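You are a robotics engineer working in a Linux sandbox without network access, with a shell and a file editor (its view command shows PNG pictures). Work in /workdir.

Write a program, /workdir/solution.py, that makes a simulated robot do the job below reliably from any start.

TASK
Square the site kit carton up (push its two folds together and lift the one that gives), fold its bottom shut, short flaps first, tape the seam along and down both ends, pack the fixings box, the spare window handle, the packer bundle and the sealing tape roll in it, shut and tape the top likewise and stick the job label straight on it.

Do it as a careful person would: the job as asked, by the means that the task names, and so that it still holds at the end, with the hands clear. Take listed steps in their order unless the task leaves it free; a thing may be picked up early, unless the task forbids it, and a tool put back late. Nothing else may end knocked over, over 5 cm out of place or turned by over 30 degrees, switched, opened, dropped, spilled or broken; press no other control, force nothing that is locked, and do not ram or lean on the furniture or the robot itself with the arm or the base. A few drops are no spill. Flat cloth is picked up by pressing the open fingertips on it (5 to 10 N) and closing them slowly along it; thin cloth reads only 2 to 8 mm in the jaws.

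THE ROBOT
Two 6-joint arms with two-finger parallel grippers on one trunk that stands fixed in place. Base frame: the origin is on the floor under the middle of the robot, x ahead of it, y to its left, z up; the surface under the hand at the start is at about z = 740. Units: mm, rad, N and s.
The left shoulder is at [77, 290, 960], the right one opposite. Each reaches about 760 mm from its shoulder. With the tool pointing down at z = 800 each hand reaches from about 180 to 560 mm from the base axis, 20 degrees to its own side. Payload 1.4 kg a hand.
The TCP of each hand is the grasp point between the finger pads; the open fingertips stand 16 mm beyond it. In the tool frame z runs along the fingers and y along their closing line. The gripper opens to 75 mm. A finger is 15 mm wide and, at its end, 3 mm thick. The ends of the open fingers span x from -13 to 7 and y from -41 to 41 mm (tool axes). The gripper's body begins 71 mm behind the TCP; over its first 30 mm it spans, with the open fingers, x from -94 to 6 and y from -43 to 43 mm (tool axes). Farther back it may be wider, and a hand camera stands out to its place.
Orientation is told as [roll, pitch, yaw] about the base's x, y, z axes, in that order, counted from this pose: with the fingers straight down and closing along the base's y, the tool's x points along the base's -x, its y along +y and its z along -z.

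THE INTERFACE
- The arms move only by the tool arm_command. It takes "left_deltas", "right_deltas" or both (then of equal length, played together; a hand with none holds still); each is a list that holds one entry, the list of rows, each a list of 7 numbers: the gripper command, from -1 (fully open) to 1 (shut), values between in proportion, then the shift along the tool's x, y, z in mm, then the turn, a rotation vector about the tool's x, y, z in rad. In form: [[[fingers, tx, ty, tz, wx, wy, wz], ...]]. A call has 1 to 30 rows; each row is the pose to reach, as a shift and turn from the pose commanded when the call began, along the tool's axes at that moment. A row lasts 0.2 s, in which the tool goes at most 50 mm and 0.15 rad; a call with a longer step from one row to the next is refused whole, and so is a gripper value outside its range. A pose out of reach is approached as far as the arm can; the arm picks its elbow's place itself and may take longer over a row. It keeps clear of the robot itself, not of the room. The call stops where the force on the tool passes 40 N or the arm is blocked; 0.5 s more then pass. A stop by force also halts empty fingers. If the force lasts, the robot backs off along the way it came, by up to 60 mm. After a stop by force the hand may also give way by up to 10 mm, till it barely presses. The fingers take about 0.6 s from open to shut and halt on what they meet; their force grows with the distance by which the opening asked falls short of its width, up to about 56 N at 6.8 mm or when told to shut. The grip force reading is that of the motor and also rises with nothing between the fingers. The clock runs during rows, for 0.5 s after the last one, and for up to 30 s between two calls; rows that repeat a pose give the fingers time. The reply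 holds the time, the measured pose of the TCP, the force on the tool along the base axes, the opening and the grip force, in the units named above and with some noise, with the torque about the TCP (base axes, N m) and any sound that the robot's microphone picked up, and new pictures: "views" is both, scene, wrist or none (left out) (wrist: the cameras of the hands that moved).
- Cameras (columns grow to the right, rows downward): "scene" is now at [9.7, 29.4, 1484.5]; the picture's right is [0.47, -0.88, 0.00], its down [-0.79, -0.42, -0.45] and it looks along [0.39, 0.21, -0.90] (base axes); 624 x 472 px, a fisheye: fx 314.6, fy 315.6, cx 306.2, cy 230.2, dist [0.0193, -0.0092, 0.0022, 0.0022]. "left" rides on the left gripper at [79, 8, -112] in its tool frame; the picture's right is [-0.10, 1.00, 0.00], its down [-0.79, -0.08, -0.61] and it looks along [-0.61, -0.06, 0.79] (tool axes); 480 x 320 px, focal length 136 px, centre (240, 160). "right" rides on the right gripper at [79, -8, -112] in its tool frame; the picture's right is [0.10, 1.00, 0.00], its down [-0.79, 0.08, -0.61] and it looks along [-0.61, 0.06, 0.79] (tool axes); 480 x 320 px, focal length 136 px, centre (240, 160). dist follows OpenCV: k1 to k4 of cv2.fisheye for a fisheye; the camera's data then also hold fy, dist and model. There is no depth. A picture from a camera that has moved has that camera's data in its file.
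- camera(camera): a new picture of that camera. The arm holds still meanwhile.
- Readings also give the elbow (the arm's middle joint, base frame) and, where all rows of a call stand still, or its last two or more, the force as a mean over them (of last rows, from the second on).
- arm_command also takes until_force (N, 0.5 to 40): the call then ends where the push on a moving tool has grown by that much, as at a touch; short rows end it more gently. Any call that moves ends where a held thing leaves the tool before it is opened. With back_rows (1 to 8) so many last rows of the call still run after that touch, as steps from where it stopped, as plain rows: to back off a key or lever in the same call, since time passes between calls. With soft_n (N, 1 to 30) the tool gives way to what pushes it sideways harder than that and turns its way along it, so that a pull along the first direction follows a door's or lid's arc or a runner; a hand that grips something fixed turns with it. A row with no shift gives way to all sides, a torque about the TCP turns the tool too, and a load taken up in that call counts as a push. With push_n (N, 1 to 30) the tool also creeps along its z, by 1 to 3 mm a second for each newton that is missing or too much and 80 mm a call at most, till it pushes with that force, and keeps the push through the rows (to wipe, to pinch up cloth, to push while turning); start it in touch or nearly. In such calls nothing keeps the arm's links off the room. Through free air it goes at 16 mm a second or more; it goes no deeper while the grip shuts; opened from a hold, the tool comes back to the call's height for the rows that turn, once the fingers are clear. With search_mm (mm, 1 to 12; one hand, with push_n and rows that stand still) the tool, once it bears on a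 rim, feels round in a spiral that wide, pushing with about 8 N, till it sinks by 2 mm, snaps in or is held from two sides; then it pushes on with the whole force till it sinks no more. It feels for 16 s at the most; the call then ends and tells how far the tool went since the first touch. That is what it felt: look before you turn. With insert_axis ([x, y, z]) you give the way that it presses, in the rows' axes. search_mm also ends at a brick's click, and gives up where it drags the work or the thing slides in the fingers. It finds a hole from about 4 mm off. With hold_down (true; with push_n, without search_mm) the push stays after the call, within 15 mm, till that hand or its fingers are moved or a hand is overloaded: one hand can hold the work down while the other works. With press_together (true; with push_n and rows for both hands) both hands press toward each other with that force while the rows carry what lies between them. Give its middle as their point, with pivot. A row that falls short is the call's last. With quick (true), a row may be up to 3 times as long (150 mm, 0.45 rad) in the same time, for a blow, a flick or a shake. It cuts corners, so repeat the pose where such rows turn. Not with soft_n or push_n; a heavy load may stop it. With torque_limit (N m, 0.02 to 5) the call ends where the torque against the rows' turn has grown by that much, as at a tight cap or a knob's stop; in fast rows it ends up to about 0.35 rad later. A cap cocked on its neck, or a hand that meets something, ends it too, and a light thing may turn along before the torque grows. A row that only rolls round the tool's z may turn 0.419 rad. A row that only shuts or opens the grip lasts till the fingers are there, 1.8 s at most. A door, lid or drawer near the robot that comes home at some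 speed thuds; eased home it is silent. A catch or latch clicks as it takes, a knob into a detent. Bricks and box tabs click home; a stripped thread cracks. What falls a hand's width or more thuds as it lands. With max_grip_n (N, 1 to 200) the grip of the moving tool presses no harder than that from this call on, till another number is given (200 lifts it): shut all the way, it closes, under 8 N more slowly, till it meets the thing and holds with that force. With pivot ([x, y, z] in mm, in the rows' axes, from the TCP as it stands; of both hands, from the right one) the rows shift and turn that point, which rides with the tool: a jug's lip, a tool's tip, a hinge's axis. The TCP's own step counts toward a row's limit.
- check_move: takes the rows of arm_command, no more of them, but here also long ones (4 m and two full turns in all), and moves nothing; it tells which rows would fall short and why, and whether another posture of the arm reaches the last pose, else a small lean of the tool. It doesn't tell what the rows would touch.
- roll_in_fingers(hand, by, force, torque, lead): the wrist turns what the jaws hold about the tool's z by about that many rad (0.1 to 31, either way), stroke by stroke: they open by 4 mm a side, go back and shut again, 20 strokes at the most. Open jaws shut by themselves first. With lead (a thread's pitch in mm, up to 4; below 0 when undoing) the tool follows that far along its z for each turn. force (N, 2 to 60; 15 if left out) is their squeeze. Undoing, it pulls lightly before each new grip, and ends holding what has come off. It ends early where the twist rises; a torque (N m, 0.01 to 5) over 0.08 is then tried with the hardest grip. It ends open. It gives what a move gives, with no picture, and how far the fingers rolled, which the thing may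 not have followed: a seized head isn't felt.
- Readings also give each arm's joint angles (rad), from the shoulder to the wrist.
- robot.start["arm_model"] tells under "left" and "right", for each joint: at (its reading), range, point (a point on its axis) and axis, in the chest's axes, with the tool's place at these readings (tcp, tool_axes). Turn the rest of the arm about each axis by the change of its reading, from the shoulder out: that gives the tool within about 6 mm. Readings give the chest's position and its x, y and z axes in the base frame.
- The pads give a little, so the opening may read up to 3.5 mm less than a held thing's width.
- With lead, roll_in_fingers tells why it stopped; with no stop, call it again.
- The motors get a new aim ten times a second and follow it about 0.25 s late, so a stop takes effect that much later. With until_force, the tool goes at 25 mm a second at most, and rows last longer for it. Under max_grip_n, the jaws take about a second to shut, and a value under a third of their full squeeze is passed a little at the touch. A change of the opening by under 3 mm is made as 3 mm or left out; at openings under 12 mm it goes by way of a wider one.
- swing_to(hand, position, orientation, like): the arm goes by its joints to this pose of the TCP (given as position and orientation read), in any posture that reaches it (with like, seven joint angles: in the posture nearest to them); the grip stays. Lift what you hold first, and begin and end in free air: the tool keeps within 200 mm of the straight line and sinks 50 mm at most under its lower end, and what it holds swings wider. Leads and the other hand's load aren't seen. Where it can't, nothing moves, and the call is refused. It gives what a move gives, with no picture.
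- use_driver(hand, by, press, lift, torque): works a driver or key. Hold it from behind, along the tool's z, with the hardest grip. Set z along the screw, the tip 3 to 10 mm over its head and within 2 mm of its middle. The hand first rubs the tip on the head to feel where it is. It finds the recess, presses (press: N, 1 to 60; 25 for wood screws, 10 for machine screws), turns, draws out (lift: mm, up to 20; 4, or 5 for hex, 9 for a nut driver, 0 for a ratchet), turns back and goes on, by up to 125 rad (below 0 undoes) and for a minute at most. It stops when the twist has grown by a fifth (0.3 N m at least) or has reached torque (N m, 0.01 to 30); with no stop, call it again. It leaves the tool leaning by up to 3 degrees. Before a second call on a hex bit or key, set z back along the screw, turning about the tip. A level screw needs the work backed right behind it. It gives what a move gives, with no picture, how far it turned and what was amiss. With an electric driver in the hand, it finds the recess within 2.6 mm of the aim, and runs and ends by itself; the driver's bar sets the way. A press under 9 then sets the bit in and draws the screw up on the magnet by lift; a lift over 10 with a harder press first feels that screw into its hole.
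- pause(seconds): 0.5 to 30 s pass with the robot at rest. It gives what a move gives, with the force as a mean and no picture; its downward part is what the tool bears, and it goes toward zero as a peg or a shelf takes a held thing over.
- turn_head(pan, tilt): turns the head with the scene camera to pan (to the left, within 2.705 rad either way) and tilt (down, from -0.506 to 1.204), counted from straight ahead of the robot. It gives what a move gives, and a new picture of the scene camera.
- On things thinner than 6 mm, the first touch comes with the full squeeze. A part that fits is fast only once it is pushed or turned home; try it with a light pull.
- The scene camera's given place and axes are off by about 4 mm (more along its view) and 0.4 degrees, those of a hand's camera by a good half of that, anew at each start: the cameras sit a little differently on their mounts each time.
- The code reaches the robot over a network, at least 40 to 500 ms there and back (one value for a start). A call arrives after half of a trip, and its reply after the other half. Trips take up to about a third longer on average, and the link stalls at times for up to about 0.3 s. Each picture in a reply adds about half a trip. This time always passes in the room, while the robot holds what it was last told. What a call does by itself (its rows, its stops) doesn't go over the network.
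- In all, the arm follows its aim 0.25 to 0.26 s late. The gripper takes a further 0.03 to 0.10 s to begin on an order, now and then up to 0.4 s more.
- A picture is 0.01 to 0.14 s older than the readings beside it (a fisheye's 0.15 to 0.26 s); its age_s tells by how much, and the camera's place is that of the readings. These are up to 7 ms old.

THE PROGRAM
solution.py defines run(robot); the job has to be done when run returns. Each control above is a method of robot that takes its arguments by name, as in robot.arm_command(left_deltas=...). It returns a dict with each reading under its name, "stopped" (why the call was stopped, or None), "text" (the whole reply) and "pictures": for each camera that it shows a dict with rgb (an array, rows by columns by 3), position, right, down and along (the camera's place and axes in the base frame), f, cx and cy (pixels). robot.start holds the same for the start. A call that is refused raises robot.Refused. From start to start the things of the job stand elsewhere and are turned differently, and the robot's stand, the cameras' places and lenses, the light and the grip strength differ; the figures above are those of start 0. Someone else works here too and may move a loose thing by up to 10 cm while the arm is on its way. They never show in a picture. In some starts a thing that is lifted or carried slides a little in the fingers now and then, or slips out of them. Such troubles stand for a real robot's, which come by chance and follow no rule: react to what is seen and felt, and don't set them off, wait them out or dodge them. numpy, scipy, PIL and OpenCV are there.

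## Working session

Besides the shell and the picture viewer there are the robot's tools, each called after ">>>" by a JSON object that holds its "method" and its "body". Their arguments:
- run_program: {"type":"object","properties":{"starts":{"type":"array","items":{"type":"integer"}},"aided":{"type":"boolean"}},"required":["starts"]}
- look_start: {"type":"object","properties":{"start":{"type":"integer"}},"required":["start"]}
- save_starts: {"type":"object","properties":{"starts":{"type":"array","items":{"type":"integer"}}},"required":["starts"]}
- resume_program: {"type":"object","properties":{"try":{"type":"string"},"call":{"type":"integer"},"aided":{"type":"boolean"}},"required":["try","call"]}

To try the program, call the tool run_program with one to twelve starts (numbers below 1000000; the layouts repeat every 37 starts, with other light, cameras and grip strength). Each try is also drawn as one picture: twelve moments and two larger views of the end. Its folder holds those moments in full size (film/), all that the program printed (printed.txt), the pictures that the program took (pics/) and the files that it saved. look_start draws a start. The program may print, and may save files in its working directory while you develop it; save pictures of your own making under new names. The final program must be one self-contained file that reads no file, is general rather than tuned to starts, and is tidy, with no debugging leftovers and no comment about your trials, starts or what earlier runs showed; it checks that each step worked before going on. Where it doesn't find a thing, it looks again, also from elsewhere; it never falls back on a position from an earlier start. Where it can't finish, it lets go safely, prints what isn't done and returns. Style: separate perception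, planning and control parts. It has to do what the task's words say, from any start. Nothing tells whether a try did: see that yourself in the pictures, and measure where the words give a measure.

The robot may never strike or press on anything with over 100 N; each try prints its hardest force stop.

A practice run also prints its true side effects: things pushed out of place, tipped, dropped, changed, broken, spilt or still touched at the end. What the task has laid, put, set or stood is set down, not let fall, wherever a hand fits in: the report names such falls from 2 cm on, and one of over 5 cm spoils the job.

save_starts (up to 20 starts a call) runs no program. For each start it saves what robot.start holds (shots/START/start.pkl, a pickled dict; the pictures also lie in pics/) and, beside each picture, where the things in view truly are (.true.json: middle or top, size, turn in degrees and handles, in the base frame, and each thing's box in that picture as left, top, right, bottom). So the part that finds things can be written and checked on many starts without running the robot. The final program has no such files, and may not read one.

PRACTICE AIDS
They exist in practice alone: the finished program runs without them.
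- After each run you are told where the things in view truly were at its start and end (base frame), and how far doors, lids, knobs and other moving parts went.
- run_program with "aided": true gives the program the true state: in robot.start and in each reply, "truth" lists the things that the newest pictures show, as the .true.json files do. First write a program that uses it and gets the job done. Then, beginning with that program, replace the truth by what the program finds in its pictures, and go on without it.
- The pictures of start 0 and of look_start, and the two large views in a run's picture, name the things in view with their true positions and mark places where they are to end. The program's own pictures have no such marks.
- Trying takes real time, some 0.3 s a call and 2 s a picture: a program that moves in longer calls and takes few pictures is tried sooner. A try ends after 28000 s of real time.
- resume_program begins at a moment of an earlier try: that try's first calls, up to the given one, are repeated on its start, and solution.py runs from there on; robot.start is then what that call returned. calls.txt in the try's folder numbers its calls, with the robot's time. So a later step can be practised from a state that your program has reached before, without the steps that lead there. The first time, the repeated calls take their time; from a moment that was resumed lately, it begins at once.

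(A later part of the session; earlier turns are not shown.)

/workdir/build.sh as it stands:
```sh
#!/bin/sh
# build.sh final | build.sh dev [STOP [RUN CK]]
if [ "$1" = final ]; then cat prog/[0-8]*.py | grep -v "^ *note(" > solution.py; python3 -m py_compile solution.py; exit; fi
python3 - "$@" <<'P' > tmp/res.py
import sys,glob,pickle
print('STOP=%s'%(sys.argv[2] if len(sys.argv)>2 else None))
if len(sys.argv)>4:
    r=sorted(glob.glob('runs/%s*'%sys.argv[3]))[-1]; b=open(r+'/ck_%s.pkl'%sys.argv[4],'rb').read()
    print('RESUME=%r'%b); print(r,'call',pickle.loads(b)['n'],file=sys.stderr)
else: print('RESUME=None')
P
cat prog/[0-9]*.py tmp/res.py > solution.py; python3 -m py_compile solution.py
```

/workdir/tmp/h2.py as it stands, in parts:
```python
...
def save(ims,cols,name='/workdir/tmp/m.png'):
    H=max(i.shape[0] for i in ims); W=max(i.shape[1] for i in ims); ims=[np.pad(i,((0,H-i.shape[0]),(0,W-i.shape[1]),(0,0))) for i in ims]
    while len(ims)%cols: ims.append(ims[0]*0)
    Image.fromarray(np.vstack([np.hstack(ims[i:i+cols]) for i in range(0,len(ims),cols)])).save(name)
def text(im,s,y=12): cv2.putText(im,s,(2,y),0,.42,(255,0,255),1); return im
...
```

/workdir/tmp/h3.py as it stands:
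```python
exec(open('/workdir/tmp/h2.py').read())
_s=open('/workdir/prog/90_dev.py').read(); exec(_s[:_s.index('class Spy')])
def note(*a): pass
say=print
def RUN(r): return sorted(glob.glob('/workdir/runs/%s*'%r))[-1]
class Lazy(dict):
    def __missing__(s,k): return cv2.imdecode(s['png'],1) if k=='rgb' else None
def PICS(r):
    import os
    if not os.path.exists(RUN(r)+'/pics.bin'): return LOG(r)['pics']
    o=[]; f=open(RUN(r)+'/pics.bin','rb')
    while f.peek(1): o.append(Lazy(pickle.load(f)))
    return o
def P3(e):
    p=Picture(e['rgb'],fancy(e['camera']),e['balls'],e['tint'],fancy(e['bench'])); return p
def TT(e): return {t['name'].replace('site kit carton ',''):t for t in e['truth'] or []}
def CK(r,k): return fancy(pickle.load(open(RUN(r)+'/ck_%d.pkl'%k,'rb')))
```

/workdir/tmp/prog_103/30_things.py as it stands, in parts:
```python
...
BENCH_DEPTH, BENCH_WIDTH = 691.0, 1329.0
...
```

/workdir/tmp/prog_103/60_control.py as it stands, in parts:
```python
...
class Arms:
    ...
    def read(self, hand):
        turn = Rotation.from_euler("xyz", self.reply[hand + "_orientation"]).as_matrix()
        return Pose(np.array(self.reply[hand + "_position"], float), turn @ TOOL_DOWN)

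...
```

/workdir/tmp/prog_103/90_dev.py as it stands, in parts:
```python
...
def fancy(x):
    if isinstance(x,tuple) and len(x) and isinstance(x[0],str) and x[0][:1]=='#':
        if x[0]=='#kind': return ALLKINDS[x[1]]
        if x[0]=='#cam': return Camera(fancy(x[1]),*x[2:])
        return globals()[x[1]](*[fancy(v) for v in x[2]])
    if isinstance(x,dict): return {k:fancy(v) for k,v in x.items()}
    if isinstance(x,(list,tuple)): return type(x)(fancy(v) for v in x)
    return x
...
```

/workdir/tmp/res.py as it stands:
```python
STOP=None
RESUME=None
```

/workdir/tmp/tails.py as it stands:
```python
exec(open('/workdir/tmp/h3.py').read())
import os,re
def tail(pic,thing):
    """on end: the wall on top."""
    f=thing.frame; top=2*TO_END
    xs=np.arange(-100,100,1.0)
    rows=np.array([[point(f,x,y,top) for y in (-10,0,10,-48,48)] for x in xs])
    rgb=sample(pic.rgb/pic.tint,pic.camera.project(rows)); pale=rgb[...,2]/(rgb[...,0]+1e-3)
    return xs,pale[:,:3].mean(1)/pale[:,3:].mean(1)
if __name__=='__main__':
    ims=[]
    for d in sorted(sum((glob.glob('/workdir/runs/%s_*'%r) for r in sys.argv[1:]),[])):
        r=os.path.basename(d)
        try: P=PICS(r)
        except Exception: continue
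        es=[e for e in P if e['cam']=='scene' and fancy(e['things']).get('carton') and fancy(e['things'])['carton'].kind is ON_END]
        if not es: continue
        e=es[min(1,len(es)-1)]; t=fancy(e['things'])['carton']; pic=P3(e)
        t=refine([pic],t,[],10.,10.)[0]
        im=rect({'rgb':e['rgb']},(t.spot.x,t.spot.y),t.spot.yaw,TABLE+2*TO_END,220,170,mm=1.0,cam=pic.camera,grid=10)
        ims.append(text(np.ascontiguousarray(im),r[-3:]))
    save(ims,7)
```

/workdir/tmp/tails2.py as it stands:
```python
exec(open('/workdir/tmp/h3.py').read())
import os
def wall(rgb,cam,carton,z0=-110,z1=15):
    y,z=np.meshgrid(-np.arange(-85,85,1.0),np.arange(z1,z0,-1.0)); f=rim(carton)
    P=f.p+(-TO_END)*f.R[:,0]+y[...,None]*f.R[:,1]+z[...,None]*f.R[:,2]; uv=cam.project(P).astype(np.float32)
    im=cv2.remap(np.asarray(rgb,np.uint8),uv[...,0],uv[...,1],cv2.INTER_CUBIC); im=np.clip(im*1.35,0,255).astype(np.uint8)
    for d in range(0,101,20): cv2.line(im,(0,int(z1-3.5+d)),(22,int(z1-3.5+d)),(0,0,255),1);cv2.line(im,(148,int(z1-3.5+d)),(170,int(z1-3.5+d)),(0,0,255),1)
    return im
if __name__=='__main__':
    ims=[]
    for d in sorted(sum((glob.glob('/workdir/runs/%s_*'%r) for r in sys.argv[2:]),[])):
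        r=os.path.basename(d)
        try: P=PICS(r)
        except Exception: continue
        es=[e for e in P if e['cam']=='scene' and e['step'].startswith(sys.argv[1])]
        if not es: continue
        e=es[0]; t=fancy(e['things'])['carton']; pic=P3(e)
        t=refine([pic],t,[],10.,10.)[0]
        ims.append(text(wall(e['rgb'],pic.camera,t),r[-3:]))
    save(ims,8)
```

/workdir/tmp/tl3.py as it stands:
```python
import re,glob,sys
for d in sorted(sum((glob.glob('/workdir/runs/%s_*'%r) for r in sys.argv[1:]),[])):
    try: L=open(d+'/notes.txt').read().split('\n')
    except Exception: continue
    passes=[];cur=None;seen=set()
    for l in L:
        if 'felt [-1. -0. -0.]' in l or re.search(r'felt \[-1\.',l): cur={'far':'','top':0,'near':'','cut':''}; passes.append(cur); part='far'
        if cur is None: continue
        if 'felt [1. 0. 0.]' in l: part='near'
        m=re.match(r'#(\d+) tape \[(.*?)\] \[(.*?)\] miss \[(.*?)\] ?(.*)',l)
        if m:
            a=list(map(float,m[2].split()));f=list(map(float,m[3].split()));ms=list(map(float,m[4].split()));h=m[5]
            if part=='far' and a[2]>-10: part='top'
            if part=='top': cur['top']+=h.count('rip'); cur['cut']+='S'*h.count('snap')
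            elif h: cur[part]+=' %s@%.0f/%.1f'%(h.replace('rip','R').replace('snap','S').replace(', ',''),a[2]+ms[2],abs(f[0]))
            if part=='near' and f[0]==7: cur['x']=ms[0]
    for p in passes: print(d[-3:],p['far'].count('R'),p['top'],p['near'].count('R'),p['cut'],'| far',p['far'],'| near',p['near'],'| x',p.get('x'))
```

```bash
cd /workdir; python3 tmp/tl3.py 106; python3 tmp/tails.py 106; cp tmp/m.png tmp/m1.png; python3 tmp/tails2.py "pack the" 106; python3 - <<'E'
from PIL import Image
a,b=Image.open('/workdir/tmp/m1.png'),Image.open('/workdir/tmp/m.png')
m=Image.new('RGB',(max(a.width,b.width),a.height+b.height)); m.paste(a,(0,0)); m.paste(b,(0,a.height)); m.save('/workdir/tmp/m.png')
E
sed -n '/== 8 /,$p' runs/106_start740/notes.txt | cut -c1-260 | head -70
```

```text
570 3 11 3  | far  R@-60/4.5 R@-54/7.0 R@-27/7.0 | near  R@-20/5.0 R@-30/5.0 R@-53/5.0 S@-65/5.0 | x None
570 3 11 4  | far  R@-62/4.5 R@-50/7.0 R@-26/7.0 | near  R@-22/5.0 R@-30/5.0 R@-52/5.0 SR@-59/5.0 S@-63/5.0 | x None
572 4 11 3  | far  R@-62/4.5 R@-56/7.0 R@-34/7.0 R@-13/7.0 | near  R@-19/5.0 R@-42/5.0 R@-54/5.0 S@-66/5.0 | x None
572 4 12 4  | far  R@-63/4.5 SR@-60/7.0 R@-46/7.0 R@-27/7.0 | near  R@-20/5.0 R@-30/5.0 R@-52/5.0 SR@-61/5.0 S@-60/5.0 | x None
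579 3 12 3  | far  R@-62/4.5 R@-52/7.0 R@-25/7.0 | near  R@-20/5.0 R@-30/5.0 R@-52/5.0 S@-65/5.0 | x None
579 3 12 4  | far  R@-63/4.5 R@-50/7.0 R@-28/7.0 | near  R@-20/5.0 R@-30/5.0 R@-52/5.0 SR@-61/5.0 S@-62/5.0 | x None
583 3 12 3  | far  R@-54/7.0 R@-42/7.0 R@-25/7.0 | near  R@-21/5.0 R@-30/5.0 R@-52/5.0 S@-65/5.0 | x None
583 3 11 4  | far  SR@-58/7.0 R@-44/7.0 R@-26/7.0 | near  R@-22/5.0 R@-31/5.0 R@-54/5.0 SR@-61/5.0 S@-61/5.0 | x None
682 4 11 3  | far  R@-61/4.5 R@-45/7.0 R@-26/7.0 R@-9/3.0 | near  R@-20/5.0 R@-42/5.0 R@-54/5.0 S@-66/5.0 | x None
682 4 10 4  | far  R@-66/4.5 SR@-55/7.0 R@-43/7.0 R@-24/7.0 | near  R@-19/5.0 R@-31/5.0 R@-53/5.0 SR@-62/5.0 S@-63/5.0 | x None
729 3 11 4  | far  R@-52/7.0 R@-41/7.0 R@-31/7.0 | near  R@-24/5.0 R@-41/5.0 R@-53/5.0 S@-64/5.0 R@0/0.0 | x None
729 4 10 4  | far  R@-63/4.5 SR@-60/7.0 R@-46/7.0 R@-27/7.0 | near  R@-21/5.0 R@-31/5.0 R@-54/5.0 SR@-63/5.0 S@-63/5.0 | x None
740 3 12 3  | far  R@-61/4.5 R@-53/7.0 R@-25/7.0 | near  R@-21/5.0 R@-28/5.0 R@-52/5.0 S@-65/5.0 | x None
743 4 11 3  | far  R@-61/4.5 R@-45/7.0 R@-25/7.0 R@-8/3.0 | near  R@-21/5.0 R@-31/5.0 R@-54/5.0 S@-64/5.0 | x None
743 4 11 4  | far  R@-66/4.5 SR@-56/7.0 R@-42/7.0 R@-27/7.0 | near  R@-21/5.0 R@-32/5.0 R@-51/5.0 SR@-61/5.0 S@-61/5.0 | x None
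745 3 12 3  | far  R@-60/4.5 R@-44/7.0 R@-33/7.0 | near  R@-21/5.0 R@-32/5.0 R@-54/5.0 S@-66/5.0 | x None
745 3 11 4  | far  R@-63/4.5 R@-46/7.0 R@-27/7.0 | near  R@-19/5.0 R@-32/5.0 R@-53/5.0 SR@-62/5.0 S@-63/5.0 | x None
748 4 11 3  | far  R@-62/7.0 R@-53/7.0 R@-24/7.0 R@-10/3.0 | near  R@-20/5.0 R@-32/5.0 R@-54/5.0 S@-61/5.0 | x None
748 5 12 5  | far  R@-62/4.5 SR@-62/7.0 SR@-51/7.0 R@-40/7.0 R@-28/7.0 | near  R@-20/5.0 R@-29/5.0 R@-49/5.0 SR@-59/5.0 R@-68/5.0 S@-66/5.0 | x None
752 3 11 3  | far  R@-60/4.5 R@-44/7.0 R@-26/7.0 | near  R@-22/3.0 R@-41/5.0 R@-54/5.0 S@-61/5.0 | x None
752 3 12 4  | far  R@-57/4.5 R@-46/7.0 R@-24/7.0 | near  R@-19/5.0 R@-30/5.0 R@-57/5.0 SR@-68/5.0 S@-67/5.0 | x None
757 4 11 3  | far  R@-63/4.5 R@-52/7.0 R@-32/7.0 R@-12/7.0 | near  R@-19/5.0 R@-28/5.0 R@-53/5.0 S@-65/5.0 | x None
757 3 12 4  | far  R@-61/4.5 R@-51/7.0 R@-29/7.0 | near  R@-21/5.0 R@-29/5.0 R@-52/5.0 SR@-62/5.0 S@-62/5.0 | x None
#491 == 8 pack the fixings box cpu 1.21 clock 1350.10
#493 find carton 0 [370.5  18.8 -15.1] [ 0.2 -0.9  3.5  2.7] 1.00 0.98 132 0
#493 find window handle 0 [357.4 406.5   5.9] [] 1.00 0.94 48 0
#493 look [('leaf', [844.0, -142.0, -6.0]), ('cart', [370.0, 19.0, -15.0]), ('labe', [607.0, 114.0, -27.0]), ('wind', [357.0, 406.0, 6.0]), ('pack', [377.0, 360.0, 4.0]), ('seal', [355.0, 281.0, -2.0]), ('tape', [402.0, -614.0, 35.0])]
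#496 confirm window handle left [-6.5 -0.2 -1.4] 0.88 66
#503 grip window handle 15.80 [4.4 0.3 3.3]
#515 set 15.00 [-0.6 -0.8  7.8]
#519 find carton 0 [370.4  18.9 -15.2] [ 0.  -1.1  3.7  2.5] 1.00 0.98 132 0
#519 find packer bundle 130 [387.1 338.7  19.8] [] 0.79605734 0.90 31 0
#519 find window handle 0 [481.6 238.9  -9.6] [] 1.00 0.92 53 0
#519 look [('leaf', [844.0, -142.0, -6.0]), ('cart', [370.0, 19.0, -15.0]), ('labe', [607.0, 114.0, -27.0]), ('pack', [387.0, 339.0, 20.0]), ('seal', [356.0, 282.0, -2.0]), ('tape', [402.0, -614.0, 35.0]), ('wind', [482.0, 239.0, -10.0])]
#522 confirm window handle left [-0.1 -1.8 -1.5] 0.88 110
#529 grip window handle 15.40 [-0.6 -0.3  0.5]
#538 set 15.40 [-3.3 -0.6  1.4]
#542 find carton 0 [370.3  19.  -15.2] [-0.1 -1.3  3.7  2.5] 1.00 0.97 131 0
#542 find window handle 0 [356.  406.9   8.6] [] 1.00 0.98 50 0
#542 look [('leaf', [844.0, -142.0, -6.0]), ('cart', [370.0, 19.0, -15.0]), ('labe', [607.0, 114.0, -27.0]), ('pack', [387.0, 339.0, 20.0]), ('seal', [356.0, 282.0, -2.0]), ('tape', [402.0, -614.0, 35.0]), ('wind', [356.0, 407.0, 9.0])]
#545 confirm window handle left [-1.5 -1.7 -0.3] 0.83 88
#553 grip window handle 15.40 [ 0.  -1.4 -1.6]
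#556 TROUBLE stopped in row 5 (left hand): the held thing left the tool; the commanded pose is now the measured one
#557 resync left [ 0.1 -0.  -0.1  0.1  0.  -0.1]
#560 find carton 0 [370.2  19.  -15.2] [-0.1 -1.5  3.7  2.4] 1.00 0.97 131 0
#560 find window handle 0 [361.3 404.1   8.5] [] 1.00 0.00 50 0
#560 find window handle 130 [ 447.2  444.9 -172.1] [] 0.7448038 0.61 33 0
#560 find window handle 110 [456.4 468.3 -28.3] [] 0.7041746 0.42 19 0
#560 find window handle 110 [452.2 461.2 -18.5] [] 0.7206675 0.50 23 0
#560 find window handle 110 [444.9 449.6  -5.7] [] 0.7509172 0.45 33 0
#560 find window handle 110 [445.3 447.6  -4. ] [] 0.7332556 0.45 33 0
#560 find window handle 110 [449.1 452.9  20.9] [] 0.7005798 0.39 31 0
#560 find window handle 110 [450.9 459.9  29.7] [] 0.7258701 0.31 26 0
#560 find window handle 110 [451.2 464.4  33.6] [] 0.7220515 0.31 23 0
#560 find window handle 110 [444.  466.8  47. ] [] 0.70392054 0.18 23 0
#560 find window handle 660 [ 448.8  445.3 -171.6] [] 0.73427784 0.55 33 0
#560 find window handle 0 [ 444.6  445.  -173. ] [] 1.00 0.56 32 0
#560 find window handle 130 [372.4 461.5 168.5] [] 0.74530137 0.65 27 0
#560 look [('leaf', [844.0, -142.0, -6.0]), ('cart', [370.0, 19.0, -15.0]), ('labe', [607.0, 114.0, -27.0]), ('pack', [387.0, 339.0, 20.0]), ('seal', [356.0, 282.0, -2.0]), ('tape', [402.0, -614.0, 35.0]), ('wind', [372.0, 461.0, 169.0])]
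#563 confirm window handle left [-2.7 -3.  -3.8] 0.43 59
#564 confirm window handle [-1.  -0.6  0.7] [] 0.62 26
#564 scores 0.7454496 0.7454496
#571 grip window handle 0.00 [ 0.5 -1.5 -1.4]
#571 TROUBLE the window handle is not in the jaws
#575 find carton 0 [370.3  19.  -15.2] [-0.1 -1.6  3.7  2.4] 1.00 0.98 131 0
#575 find window handle 0 [370.9 460.8 169.5] [] 1.00 0.68 26 0
#575 look [('leaf', [844.0, -142.0, -6.0]), ('cart', [370.0, 19.0, -15.0]), ('labe', [607.0, 114.0, -27.0]), ('pack', [387.0, 339.0, 20.0]), ('seal', [356.0, 282.0, -2.0]), ('tape', [402.0, -614.0, 35.0]), ('wind', [371.0, 461.0, 170.0])]
#578 confirm window handle left [-1.3 -2.5 -4.5] 0.44 60
#579 confirm window handle [ 0.2  0.2 -0.5] [] 0.58 25
#579 scores 0.7430424 0.7430424
#587 grip window handle 0.00 [ 0.7 -1.6 -1.5]
#587 TROUBLE the window handle is not in the jaws
#591 find carton 0 [370.2  19.  -15.1] [-0.1 -1.8  3.7  2.4] 1.00 0.97 131 0
#591 find window handle 0 [371.2 461.3 168.7] [] 1.00 0.55 23 0
#591 find window handle 130 [ 444.4  444.8 -172.6] [] 0.74363315 0.53 34 0
#591 find window handle 110 [398.2 461.4 131.9] [] 0.6684529 0.27 27 0
#591 find window handle 110 [384.4 465.9 144.8] [] 0.687749 0.30 27 0
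#591 find window handle 110 [375.9 466.8 159.4] [] 0.7091712 0.51 22 0
#591 find window handle 110 [371.7 461.2 168.8] [] 0.74826735 0.68 27 0
#591 find window handle 110 [372.2 461.4 168.8] [] 0.7392339 0.62 25 0
#591 find window handle 110 [444.7 444.8 187.7] [] 0.73674864 0.58 33 0
#591 find window handle 110 [446.  444.9 188.4] [] 0.7210372 0.61 33 0
#591 find window handle 110 [413.4 443.4 205.8] [] 0.69515353 0.24 34 0
#591 look [('leaf', [844.0, -142.0, -6.0]), ('cart', [370.0, 19.0, -15.0]), ('labe', [607.0, 114.0, -27.0]), ('pack', [387.0, 339.0, 20.0]), ('seal', [356.0, 282.0, -2.0]), ('tape', [402.0, -614.0, 35.0]), ('wind', [372.0, 461.0, 169.0])]
#594 confirm window handle left [-2.6 -3.2 -3.8] 0.41 59
#595 confirm window handle [-0.9 -0.6  0.4] [] 0.65 27
#595 scores 0.74620783 0.74620783
#602 grip window handle 0.00 [-0.7 -2.  -2.2]
#602 TROUBLE the window handle is not in the jaws
#606 find carton 0 [370.2  19.  -15.1] [-0.1 -1.9  3.7  2.4] 1.00 0.98 131 0
#606 find window handle 0 [371.1 461.7 168.2] [] 1.00 0.65 25 0
#606 look [('leaf', [844.0, -142.0, -6.0]), ('cart', [370.0, 19.0, -15.0]), ('labe', [607.0, 114.0, -27.0]), ('pack', [387.0, 339.0, 20.0]), ('seal', [356.0, 282.0, -2.0]), ('tape', [402.0, -614.0, 35.0]), ('wind', [371.0, 462.0, 168.0])]
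#609 confirm window handle left [-1.6 -3.5 -3.3] 0.44 60
```

View /workdir/tmp/m.png

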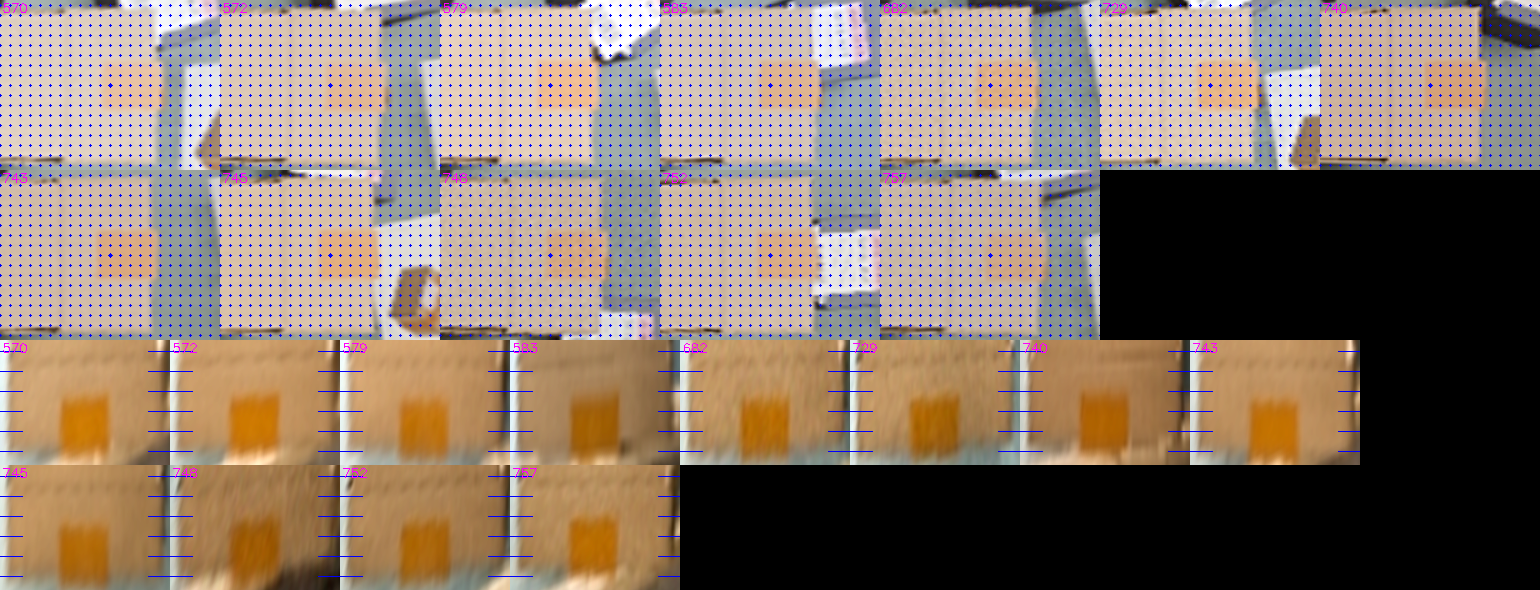

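```bash
cd /workdir; cat > tmp/a740.py <<'E'
exec(open('/workdir/tmp/h3.py').read())
P=PICS('106_start740'); ims=[]
for n in (493,519,560,563):
    e=[e for e in P if e['n']==n][0]
    if e['cam']=='scene': im=cv2.resize(np.ascontiguousarray(e['rgb'][150:300,110:300]),None,fx=4,fy=4,interpolation=cv2.INTER_CUBIC)
    else: im=cv2.resize(np.ascontiguousarray(e['rgb']),None,fx=1.58,fy=1.58,interpolation=cv2.INTER_CUBIC)
    ims.append(text(im,str(n)))
print(fancy(e['bench']).spot,BENCH_DEPTH)
save(ims,2)
E
python3 tmp/a740.py; grep -n "    def packing(self" -A48 prog/50_plan.py | cut -d- -f2-; grep -n "def find_again" -A62 prog/70_job.py | cut -d- -f2-
```

```text
Spot(x=np.float64(613.8542532255412), y=np.float64(-193.9870261520976), yaw=np.float64(0.03862859710758261)) 691.0
403:    def packing(self, kind):
        """The transfer of a thing into the carton, or else to where it can be taken better, or None."""
        thing = self.things[kind.name]
        best = self.into_carton(thing)
        if best.merit < 0.35:
            spots = self.facing_left_arm(range(int(self.front) + 30, 500, 30),
                                         range(min(int(self.left) - 25, 400), -120, -20))
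            nearer = self.parking(thing, spots, lambda parked: self.into_carton(parked).merit > best.merit + 0.2, 4)
            best = nearer if nearer.option else best
        return best.option

    def to_hand(self, gun):
        return merit(grip_paths("right", gun.frame, TAPING_GRASP, HOVER), self.around(GUN.name), hand_balls(47), 10)

    def gun_nearer(self):
        """A transfer that turns the gun part of the way round, or else a drag towards the right arm."""
        def ways():
            for yaw in (0, 60, -50, 110, -90) if gun.kind is GUN else ():
                if abs(wrap(yaw - GUN_YARD.yaw)) < abs(wrap(gun.spot.yaw - GUN_YARD.yaw)) - 20:
                    spots = self.grid(range(int(self.front) + 90, 520, 50), range(-600, -349, 50), (yaw,), GUN_YARD)
                    yield self.parking(gun, spots, count=12)
            for far, turn in itertools.product((130, 80), (0, 20, -20, 40, -40, 60, 80)):
                yield self.drag(gun, stepped(gun.spot, bearing(np.subtract(GUN_YARD, gun.spot)) + turn, far))

        gun = self.things[GUN.name]
        return first_good(ways(), 0.5)

    def gun_righted(self):
        """A gun that stands on its edge is pulled over onto its plate. One that lies plate up
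        is first stood on its edge."""
        def leaves_room(parked):
            return self.standing_room(Thing(GUN, stepped(parked.spot, parked.spot.yaw - 90, 90))) >= 1

        gun = self.things[GUN.name]
        if gun.kind in ON_EDGE:
            to_plate = gun.spot.yaw - 90 * np.sign(gun.kind.build()[1].points[0, 1])
            return first_good((self.drag(gun, stepped(gun.spot, to_plate + turn, 80 / cos(turn)))
                               for turn in (0, 20, -20, 40, -40)), 0.5)
        spots = self.grid(range(int(self.front) + 100, 520, 50), range(-560, -359, 50), range(-180, 180, 30), GUN_YARD)
        places = filter(leaves_room, self.free_places(gun, spots, 40))
        return self.transfer(gun, [compose(parked.frame, ONTO_ITS_EDGE) for parked in places],
                             grasps(PLATE_UP, True), hands=("right",))

    def gun_to_hand(self):
        """A transfer that lays the gun so that it can be taken for taping, even if it lands a little off."""
        def suits(gun):
            return all(self.to_hand(gun.moved(Spot(*np.add(gun.spot, off)))) >= 1
                       for off in ((0, 0, 0), (16, -20, 0), (8, -8, 6), (8, -8, -6)))

118:    def find_again(self, thing, picture):
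        """A thing that was lost over the open carton and doesn't lie beside it is in it."""
        carton = self.things["carton"]
        if carton.kind is UPRIGHT and thing.kind in CONTENTS and gap_on_bench(*(
                each.boxes()[0] for each in (carton, thing))) < 0:
            beside = find(picture, [thing], self.others(thing.kind.name), 220, True)
            if beside.merit < 0.65:
                self.packed.append(thing.kind)
                return
        self.things[thing.kind.name] = self.seek([thing], picture)

    def confirm(self, thing, hand=None):
        """Checks that a thing has not been moved while the hands came. With a hand's camera,
        it gives the thing as that hand has to meet it."""
        others = self.others(thing.kind.name)
        if hand:
            found, fit = refine([self.eyes.wrist(hand)], thing, others)
            note('confirm',thing.kind.name,hand,np.array(found.spot)-thing.spot,fit.support,fit.points)
            if fits(fit) and apart(found.spot, thing.spot) < 18:
                return found
        cleared = self.doubted and self.doubted.kind is thing.kind and near(self.doubted.spot, thing.spot, 3, 2)
        if not cleared and (has_moved(self.eyes.head(), thing, others)
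                            or hand and fit.support < 0.3 and fit.points > 30):
            self.doubted = thing
            if thing.kind.name != "carton":
                self.lost.append(thing)
            raise Trouble(f"the {thing.kind.name} has been moved")
        return thing

    def track(self, carton, leeway=0.0):
        """Where the carton is that the hands hold shut, if it is seen to have slid by over a leeway."""
        picture, shut = self.eyes.head(), [carton._replace(angles=SHUT)]
        found = first_good((find(picture, shut, self.others("carton"), radius) for radius in (0, 50)), 0.7)
        if found.merit > 0.7 and not near(found.option.spot, carton.spot, leeway, leeway / 3):
            note('slid',np.array(found.option.spot)-carton.spot)
            self.things["carton"] = carton = carton.moved(found.option.spot)
        return carton

    def approach(self, aims, opening=0.0):
        self.arms.fingers(**dict.fromkeys(aims, opening))
        for hand, aim in aims.items():
            self.arms.travel(hand, aim.pose, self.boxes())

    def take(self, hand, thing, grasp):
        self.approach({hand: Aim(above(compose(thing.frame, grasp), HOVER))}, jaws_for(thing.kind, grasp))
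        seen = self.confirm(thing, hand)
        self.homes.setdefault(thing.kind.name, thing.spot)
        self.skills.grip(hand, seen, grasp)
        return seen

    def pick(self, hand, thing, grasp):
        self.held[hand] = Held(self.take(hand, thing, grasp), grasp)
        del self.things[thing.kind.name]
        self.skills.lift(hand, HOVER)
        expect(self.skills.holds(hand), f"the {thing.kind.name} has slipped")

    def put(self, hand, target):
        thing, grasp = self.held[hand]
        pose = compose(target, grasp)
        self.arms.travel(hand, above(pose, 45), self.boxes())
        if lean_of(target) > 0.9:
            self.skills.set_on_edge(hand, pose, 45)
            self.things[GUN.name] = Thing(ON_EDGE[0], stepped(spot_of(target), spot_of(target).yaw - 90, 55))
```

View /workdir/tmp/m.png

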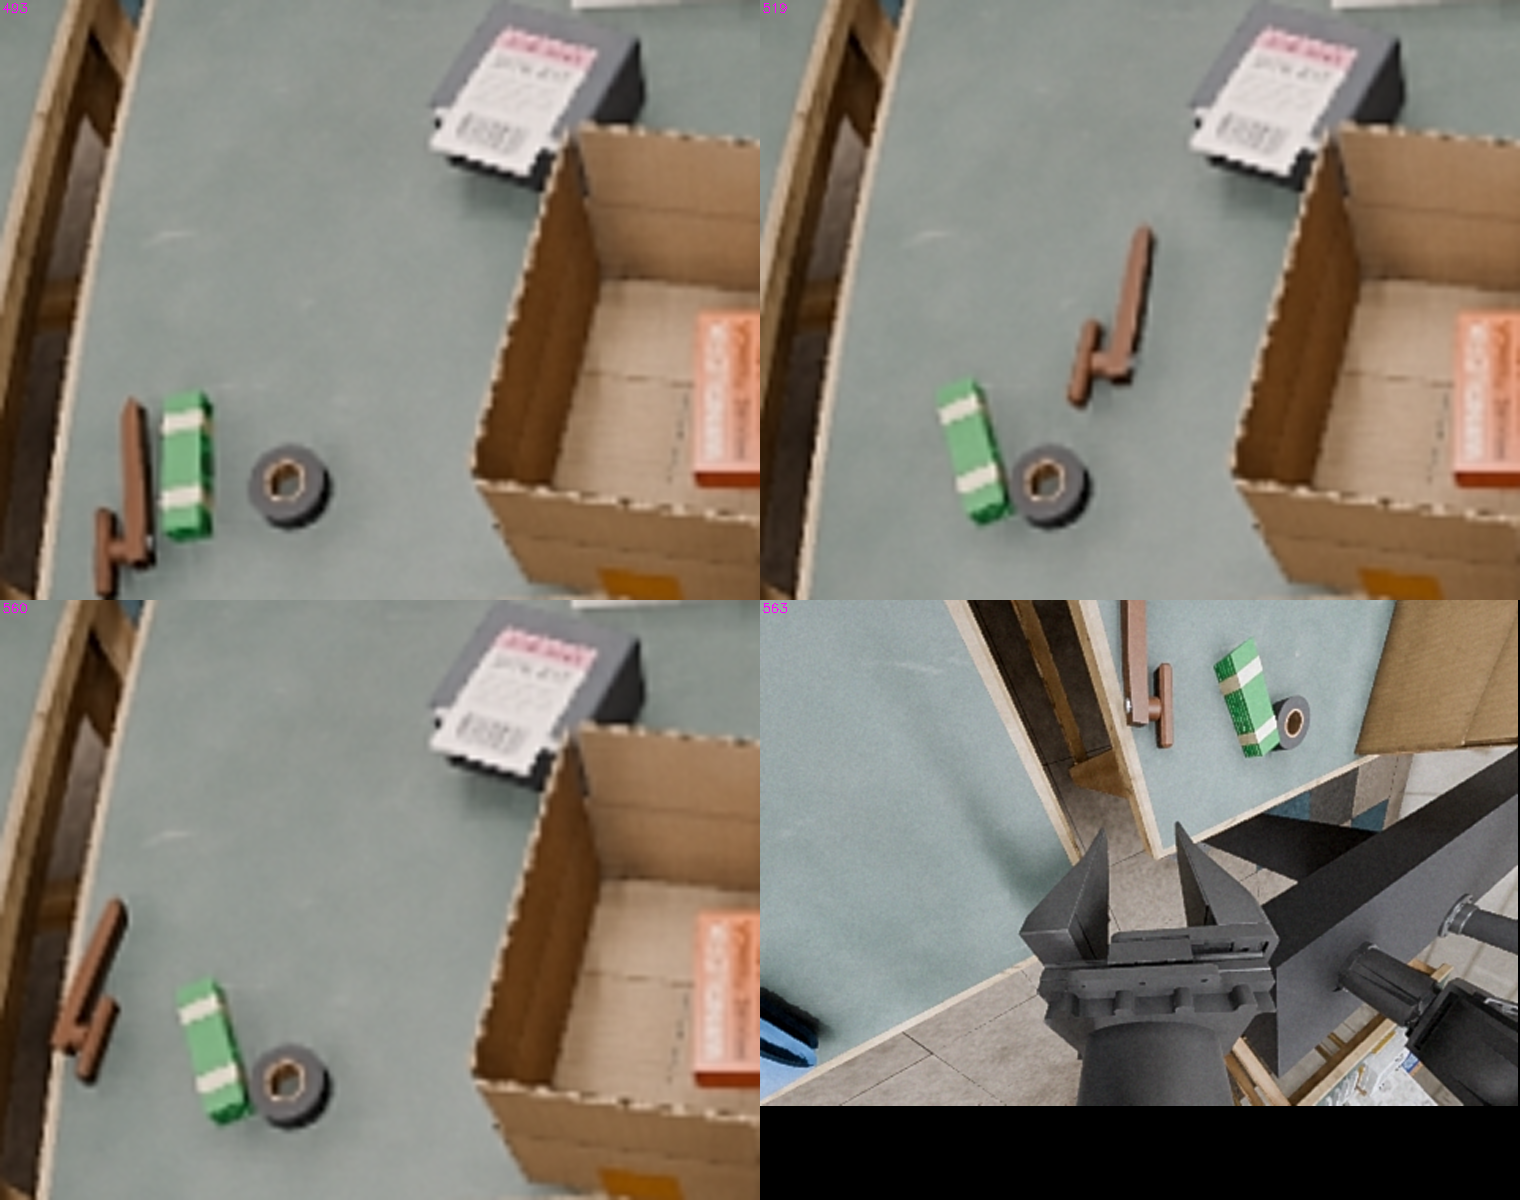

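```bash
cd /workdir; ./build.sh final; grep -n "HANDLE\|CONTENTS\|BERTHS\|\.packed\|GUN_POSES\|PLATE_UP" solution.py; sed -n '/^def reshaped/,/^def [a-z_]*(/p' solution.py; sed -n '/^Grip = /,/^def drag_paths\|^Drag\|^# Shifting\|^# Moving/p' solution.py | head -150
```

```text
454:HANDLE = rigid("window handle", ANY_WAY,
460:CONTENTS = (FIXINGS, HANDLE, BUNDLE, ROLL)
476:PLATE_UP = tumbled(180)
478:GUN_POSES = (GUN, PLATE_UP, *ON_EDGE)
543:    if thing.kind in GUN_POSES:
544:        return [Thing(kind, thing.spot) for kind in GUN_POSES if kind is not thing.kind]
849:    inward = 75 if thing.kind in ON_EDGE else 40 if thing.kind is PLATE_UP else 0  # else the bench's rim passes for it
1240:         HANDLE: Grip(13.0, (18, 36, 52), -7.0, 9.0, 3.0, 24.0, 45.0, 1.5),
1244:         PLATE_UP: Grip(23.0, (-72,), 16.5, 27.0, 8.0, 0.0, 200.0, 5.3)}
1300:    other_parts = Thing(kind, Spot(0, 0, 0)).boxes()[1:] if kind in GUN_POSES else []
1311:BERTHS = {FIXINGS: Berth((0,), -32, 0, 3), HANDLE: Berth((-25, -16), 22, 0, 5),
1317:    xs, across, height, _ = BERTHS[kind]
1320:            for lean in ((0,) if kind is HANDLE else (8, 12, 16)) for x in xs]
1336:    if thing.kind in GUN_POSES:
1338:        x, y, _ = roll.mean(0) + 18 * Y * (thing.kind is PLATE_UP)
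1524:    return seen_from(grasp, Pose(np.array([15.0 * (kind in GUN_POSES), 0, 15]), np.eye(3))).p
1629:    for kind in CONTENTS:
1637:    if thing.kind not in GRIPS or thing.kind is ROLL and neighbour.kind in CONTENTS:
1677:        if thing.kind in CONTENTS:
1692:            if thing.kind is PLATE_UP:
1756:        return wrap(thing.spot.yaw - wanted.yaw) if thing.kind is HANDLE else 0.0
1772:        items = [self.things[kind.name] for kind in CONTENTS if kind.name in self.things]
1822:                             grasps(PLATE_UP, True), hands=("right",))
1934:        balls = np.vstack([self.things[kind.name].balls() for kind in (FEEDER, GUN, *CONTENTS)
2462:        down = 11.0 if drag.thing.kind in (GUN, PLATE_UP) else 7.0 if is_flat(drag.thing) else 4.0
2773:        self.packed = []
2785:        if carton.kind is UPRIGHT and any(held.thing.kind in CONTENTS for held in self.held.values()):
2801:        small = kind in CONTENTS + GUN_POSES
2823:        for kind in (LYING, GUN, FEEDER, *CONTENTS):
2869:        if carton.kind is UPRIGHT and thing.kind in CONTENTS and gap_on_bench(*(
2873:                self.packed.append(thing.kind)
3166:                             BERTHS[kind].aside * frame.R[:, 1])
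3168:        self.packed.append(kind)
3171:        if not self.packed:
3177:            if kind in self.packed:
3250:                *(("pack the " + kind.name, functools.partial(self.pack, kind)) for kind in CONTENTS),
def reshaped(thing):
    """The other shapes that a thing may have taken. The gun may have tumbled. The carton may be
    skewed or toppled, and its long flaps, once creased, may stand otherwise."""
    if thing.kind in GUN_POSES:
        return [Thing(kind, thing.spot) for kind in GUN_POSES if kind is not thing.kind]
    pairs = [*itertools.product(*((0.0, 25.0, 53.0) if angle > 11 else (0.0,) for angle in thing.angles[2:]))]
    pairs += [] if uncreased(thing) else [SHUT[2:]]
    if thing.kind is LYING or thing.kind is UPSIDE_DOWN and max(thing.angles) < 11:
        return [Thing(UPSIDE_DOWN, thing.spot, OPEN),
                *(Thing(LYING, thing.spot, (angle,)) for angle in (2.0, 35.0, 90.0))]
    return [thing._replace(angles=(*thing.angles[:2], *pair)) for pair in pairs if thing.angles]


def open_walls(carton):
Grip = namedtuple("Grip", "width xs y z above lean force weight")
GRIPS = {FIXINGS: Grip(50.0, (0, -18, 18, -36, 36), 0.0, 16.0, 7.0, 16.0, 20.0, 1.5),
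         HANDLE: Grip(13.0, (18, 36, 52), -7.0, 9.0, 3.0, 24.0, 45.0, 1.5),
         BUNDLE: Grip(29.0, (0, -18, 18, -34, 34), 0.0, 12.0, 7.0, 18.0, 25.0, 0.6),
         ROLL: Grip(54.0, (0,), 0.0, 10.0, 6.0, 0.0, 18.0, 0.4),
         GUN: Grip(23.0, (-62,), -16.5, 29.0, 10.0, 45.0, 200.0, 5.3),
         PLATE_UP: Grip(23.0, (-72,), 16.5, 27.0, 8.0, 0.0, 200.0, 5.3)}
ONTO_ITS_EDGE = Pose(61 * UP, about_x(80))  # how the gun is set down if it has lain plate up
HOVER = 60.0
HEADROOM = 55.0  # over the open carton, for a carried thing that has swung down in the jaws


def lean_of(pose):
    """The sine of the angle between the jaws' closing line and the level."""
    return abs(pose.R[2, 1])


def is_slid(kind, grasp):
    """The gun would swing in a leaning grip, so then it stays on the bench."""
    return kind is GUN and lean_of(grasp) > 0.1


def jaws_for(kind, grasp):
    return min(GRIPS[kind].width + 22 + 30 * lean_of(grasp), WIDE_OPEN)


def above(pose, height):
    """Over a pose. Low down, leaning jaws back off so that what lies between them stays clear.
    High up, a tool that points straight down is pitched out to spare the wrist."""
    if height <= HOVER:
        way = UP - pose.R[2, 1] * pose.R[:, 1]
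        aside = way[:2] / max(way[2], math.hypot(*way[:2]) / 1.5)
        return Pose(pose.p + height * np.array([*aside, 1.0]), pose.R)
    pitch = np.interp(height, (HOVER, 150), (0, 16)) if abs(pose.R[2, 0]) < 0.1 else 0
    return Pose(pose.p + height * UP, pose.R @ about_y(-pitch))


def out_from_under(pose):
    """The way out for jaws that lie one above the other: what they let go sinks onto the lower one."""
    under = Aim(raised(pose, -24))
    return [under, under.shifted(-70 * pose.R[:, 2])]


def lofted(hand, pose):
    """Higher by the headroom, and pitched farther out."""
    across = heading(bearing(pose.p - shoulder(hand)) + 90)
    return Pose(pose.p + HEADROOM * UP, rotation(-0.25 * across) @ pose.R)


@functools.cache
def grasps(kind, loose=False):
    """Poses of the tool in a thing's frame, the most upright and central first. Loose ones
    reach farther, but the thing may shift as the jaws close."""
    grip, found = GRIPS[kind], []
    tilts = (0, -15, 15, -30, 30, -45, 45, -60, 60) if loose else (0, -9, 9, -18, 18, -28, 28, -40, 40)
    leans = np.linspace(-grip.lean, grip.lean, 2 * math.ceil(grip.lean / 12) + 1) if loose else (0,)
    for tilt, lean in sorted(itertools.product(tilts, leans), key=lambda pair: abs(pair[0]) + 3 * abs(pair[1])):
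        for x, turn in itertools.product(grip.xs, (0, 180)):
            R = about_x(lean) @ about_y(tilt) @ about_z(turn) @ TOOL_DOWN
            tips = np.array([(edge, side * (grip.width / 2 + 5), 16) for edge in (-13, 7) for side in (-1, 1)])
            z = grip.above - (tips @ R[2]).min()
            found.append(Pose(np.array([x, grip.y - (z - grip.z) * sin(lean) / cos(lean), z]), R))
    other_parts = Thing(kind, Spot(0, 0, 0)).boxes()[1:] if kind in GUN_POSES else []
    return [grasp for grasp in found
            if gap_to_boxes(carried_by(raised(grasp, TABLE), hand_balls(45.0)), other_parts) > -7]


# What lies in the carton has to stay below or between the swings of the short flaps. For each
# thing: places along the carton, the place across it, the height above its floor, and the step
# across that takes it away from what it is likeliest to catch on.

FLOOR = 2 * CARD + 0.5
Berth = namedtuple("Berth", "xs across height aside")
BERTHS = {FIXINGS: Berth((0,), -32, 0, 3), HANDLE: Berth((-25, -16), 22, 0, 5),
          BUNDLE: Berth((40, 46), 46, 0, -3), ROLL: Berth((0, 8, -8), -22, 32, 4)}


def berths(carton, kind):
    """Frames for setting a thing down, tipped so that the gripper leans away from the flap."""
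    xs, across, height, _ = BERTHS[kind]
    return [compose(carton.frame, Pose(np.array([x, across, FLOOR + height + GRIPS[kind].width / 2 * sin(lean)]),
                                       about_x(math.copysign(lean, across))))
            for lean in ((0,) if kind is HANDLE else (8, 12, 16)) for x in xs]


# Dragging: shut fingertips press on a thing, pitched away from the shoulder, and slide it.

Press = namedtuple("Press", "hand place pitch roll")


def pressing_on(press, spot, up=0.0, down=0.0):
    place = point(pose_of(spot), *press.place) + up * UP
    out = heading(bearing(place - shoulder(press.hand)))
    return touching(BASE, place, sin(press.pitch) * out - cos(press.pitch) * UP, press.roll * out, -down * UP)


def press_places(thing, spot):
    """Where hands may press on a thing: both on the lying carton, so that it can be turned."""
    if thing.kind in GUN_POSES:
        roll = thing.kind.build()[1].points
        x, y, _ = roll.mean(0) + 18 * Y * (thing.kind is PLATE_UP)
        return [{hand: (x, y, roll[:, 2].max())} for hand in ("right", "left")]
    if thing.kind is not LYING:
        grip, top = GRIPS[thing.kind], max(points[:, 2].max() for _, points in thing.kind.build())
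        return [{hand: (x, grip.y, top)} for hand in SIDE for x in grip.xs]
    if not is_flat(thing):
        middle = np.mean(folds(thing.angles[0])[1::2], axis=0) + CARD * UP
        return [{hand: middle - SIDE[hand] * half * X for hand in SIDE} for half in (85, 65)]
    yaw, middle = (thing.spot.yaw + spot.yaw) / 2, np.array([WIDTH / 2, 0, 2 * CARD])
    return [{hand: np.clip(middle + SIDE[hand] * half * heading(90 - yaw + skew) - nearer * heading(-yaw),
                           (-95, -105, 0), (245, 105, 9)) for hand in SIDE}
            for half, nearer, skew in ((125, 0, 0), (150, 20, 0), (165, 40, 10), (165, 40, 25), (125, 40, -20))]


# Labelling: one hand pinches the label's free end and lays it, the other presses it on.

Pinch = namedtuple("Pinch", "hand turn roll place")
LABEL_PEEL = ((0, 0, 10), (0, 16, 10), (7, 46, 10), (7, 96, 10))  # along, up, tilt
LABEL_LAY = ((9, 80, 5), (9, 45, 5), (6, 30, 12), (2, 16, 20), (0, 8, 26))


def label_frame(feeder):
    return pose_of(feeder.spot, TABLE + FEEDER_HEIGHT)


# On either long flap, half way along it, and either way round, in the rim's frame.
LABEL_PLACES = [Pose(np.array([0, y, CARD]), about_z(yaw)) for y in (33, -33) for yaw in (0, 180)]


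def pinching(pinch, frame, x, up, tilt, back=0.0):
    """The jaws above and below the free end of a label that would lie in that frame."""
    along = cos(tilt) * heading(pinch.turn) - sin(tilt) * UP
    place = np.array([x - LABEL_LENGTH / 2 - 4, -22 * sin(pinch.turn), up]) - back * along
    return touching(frame, place, along, pinch.roll * UP, contact=np.zeros(3))


def on_label(hand, carton, label, x, up=0.0, down=0.0):
    place = rim(carton).R.T @ (point(label, x, 0, up) - rim(carton).p)
    return touching(rim(carton), place, leaning(8, -35 * SIDE[hand]), Y, -down * UP)


# --------------------------------------------------------------------------------------
# Planning: free ways, places and grasps
# --------------------------------------------------------------------------------------

def boxes_of(things):
    return [box for thing in things for box in thing.boxes()]


def bench_top(leeway=0.0):
```

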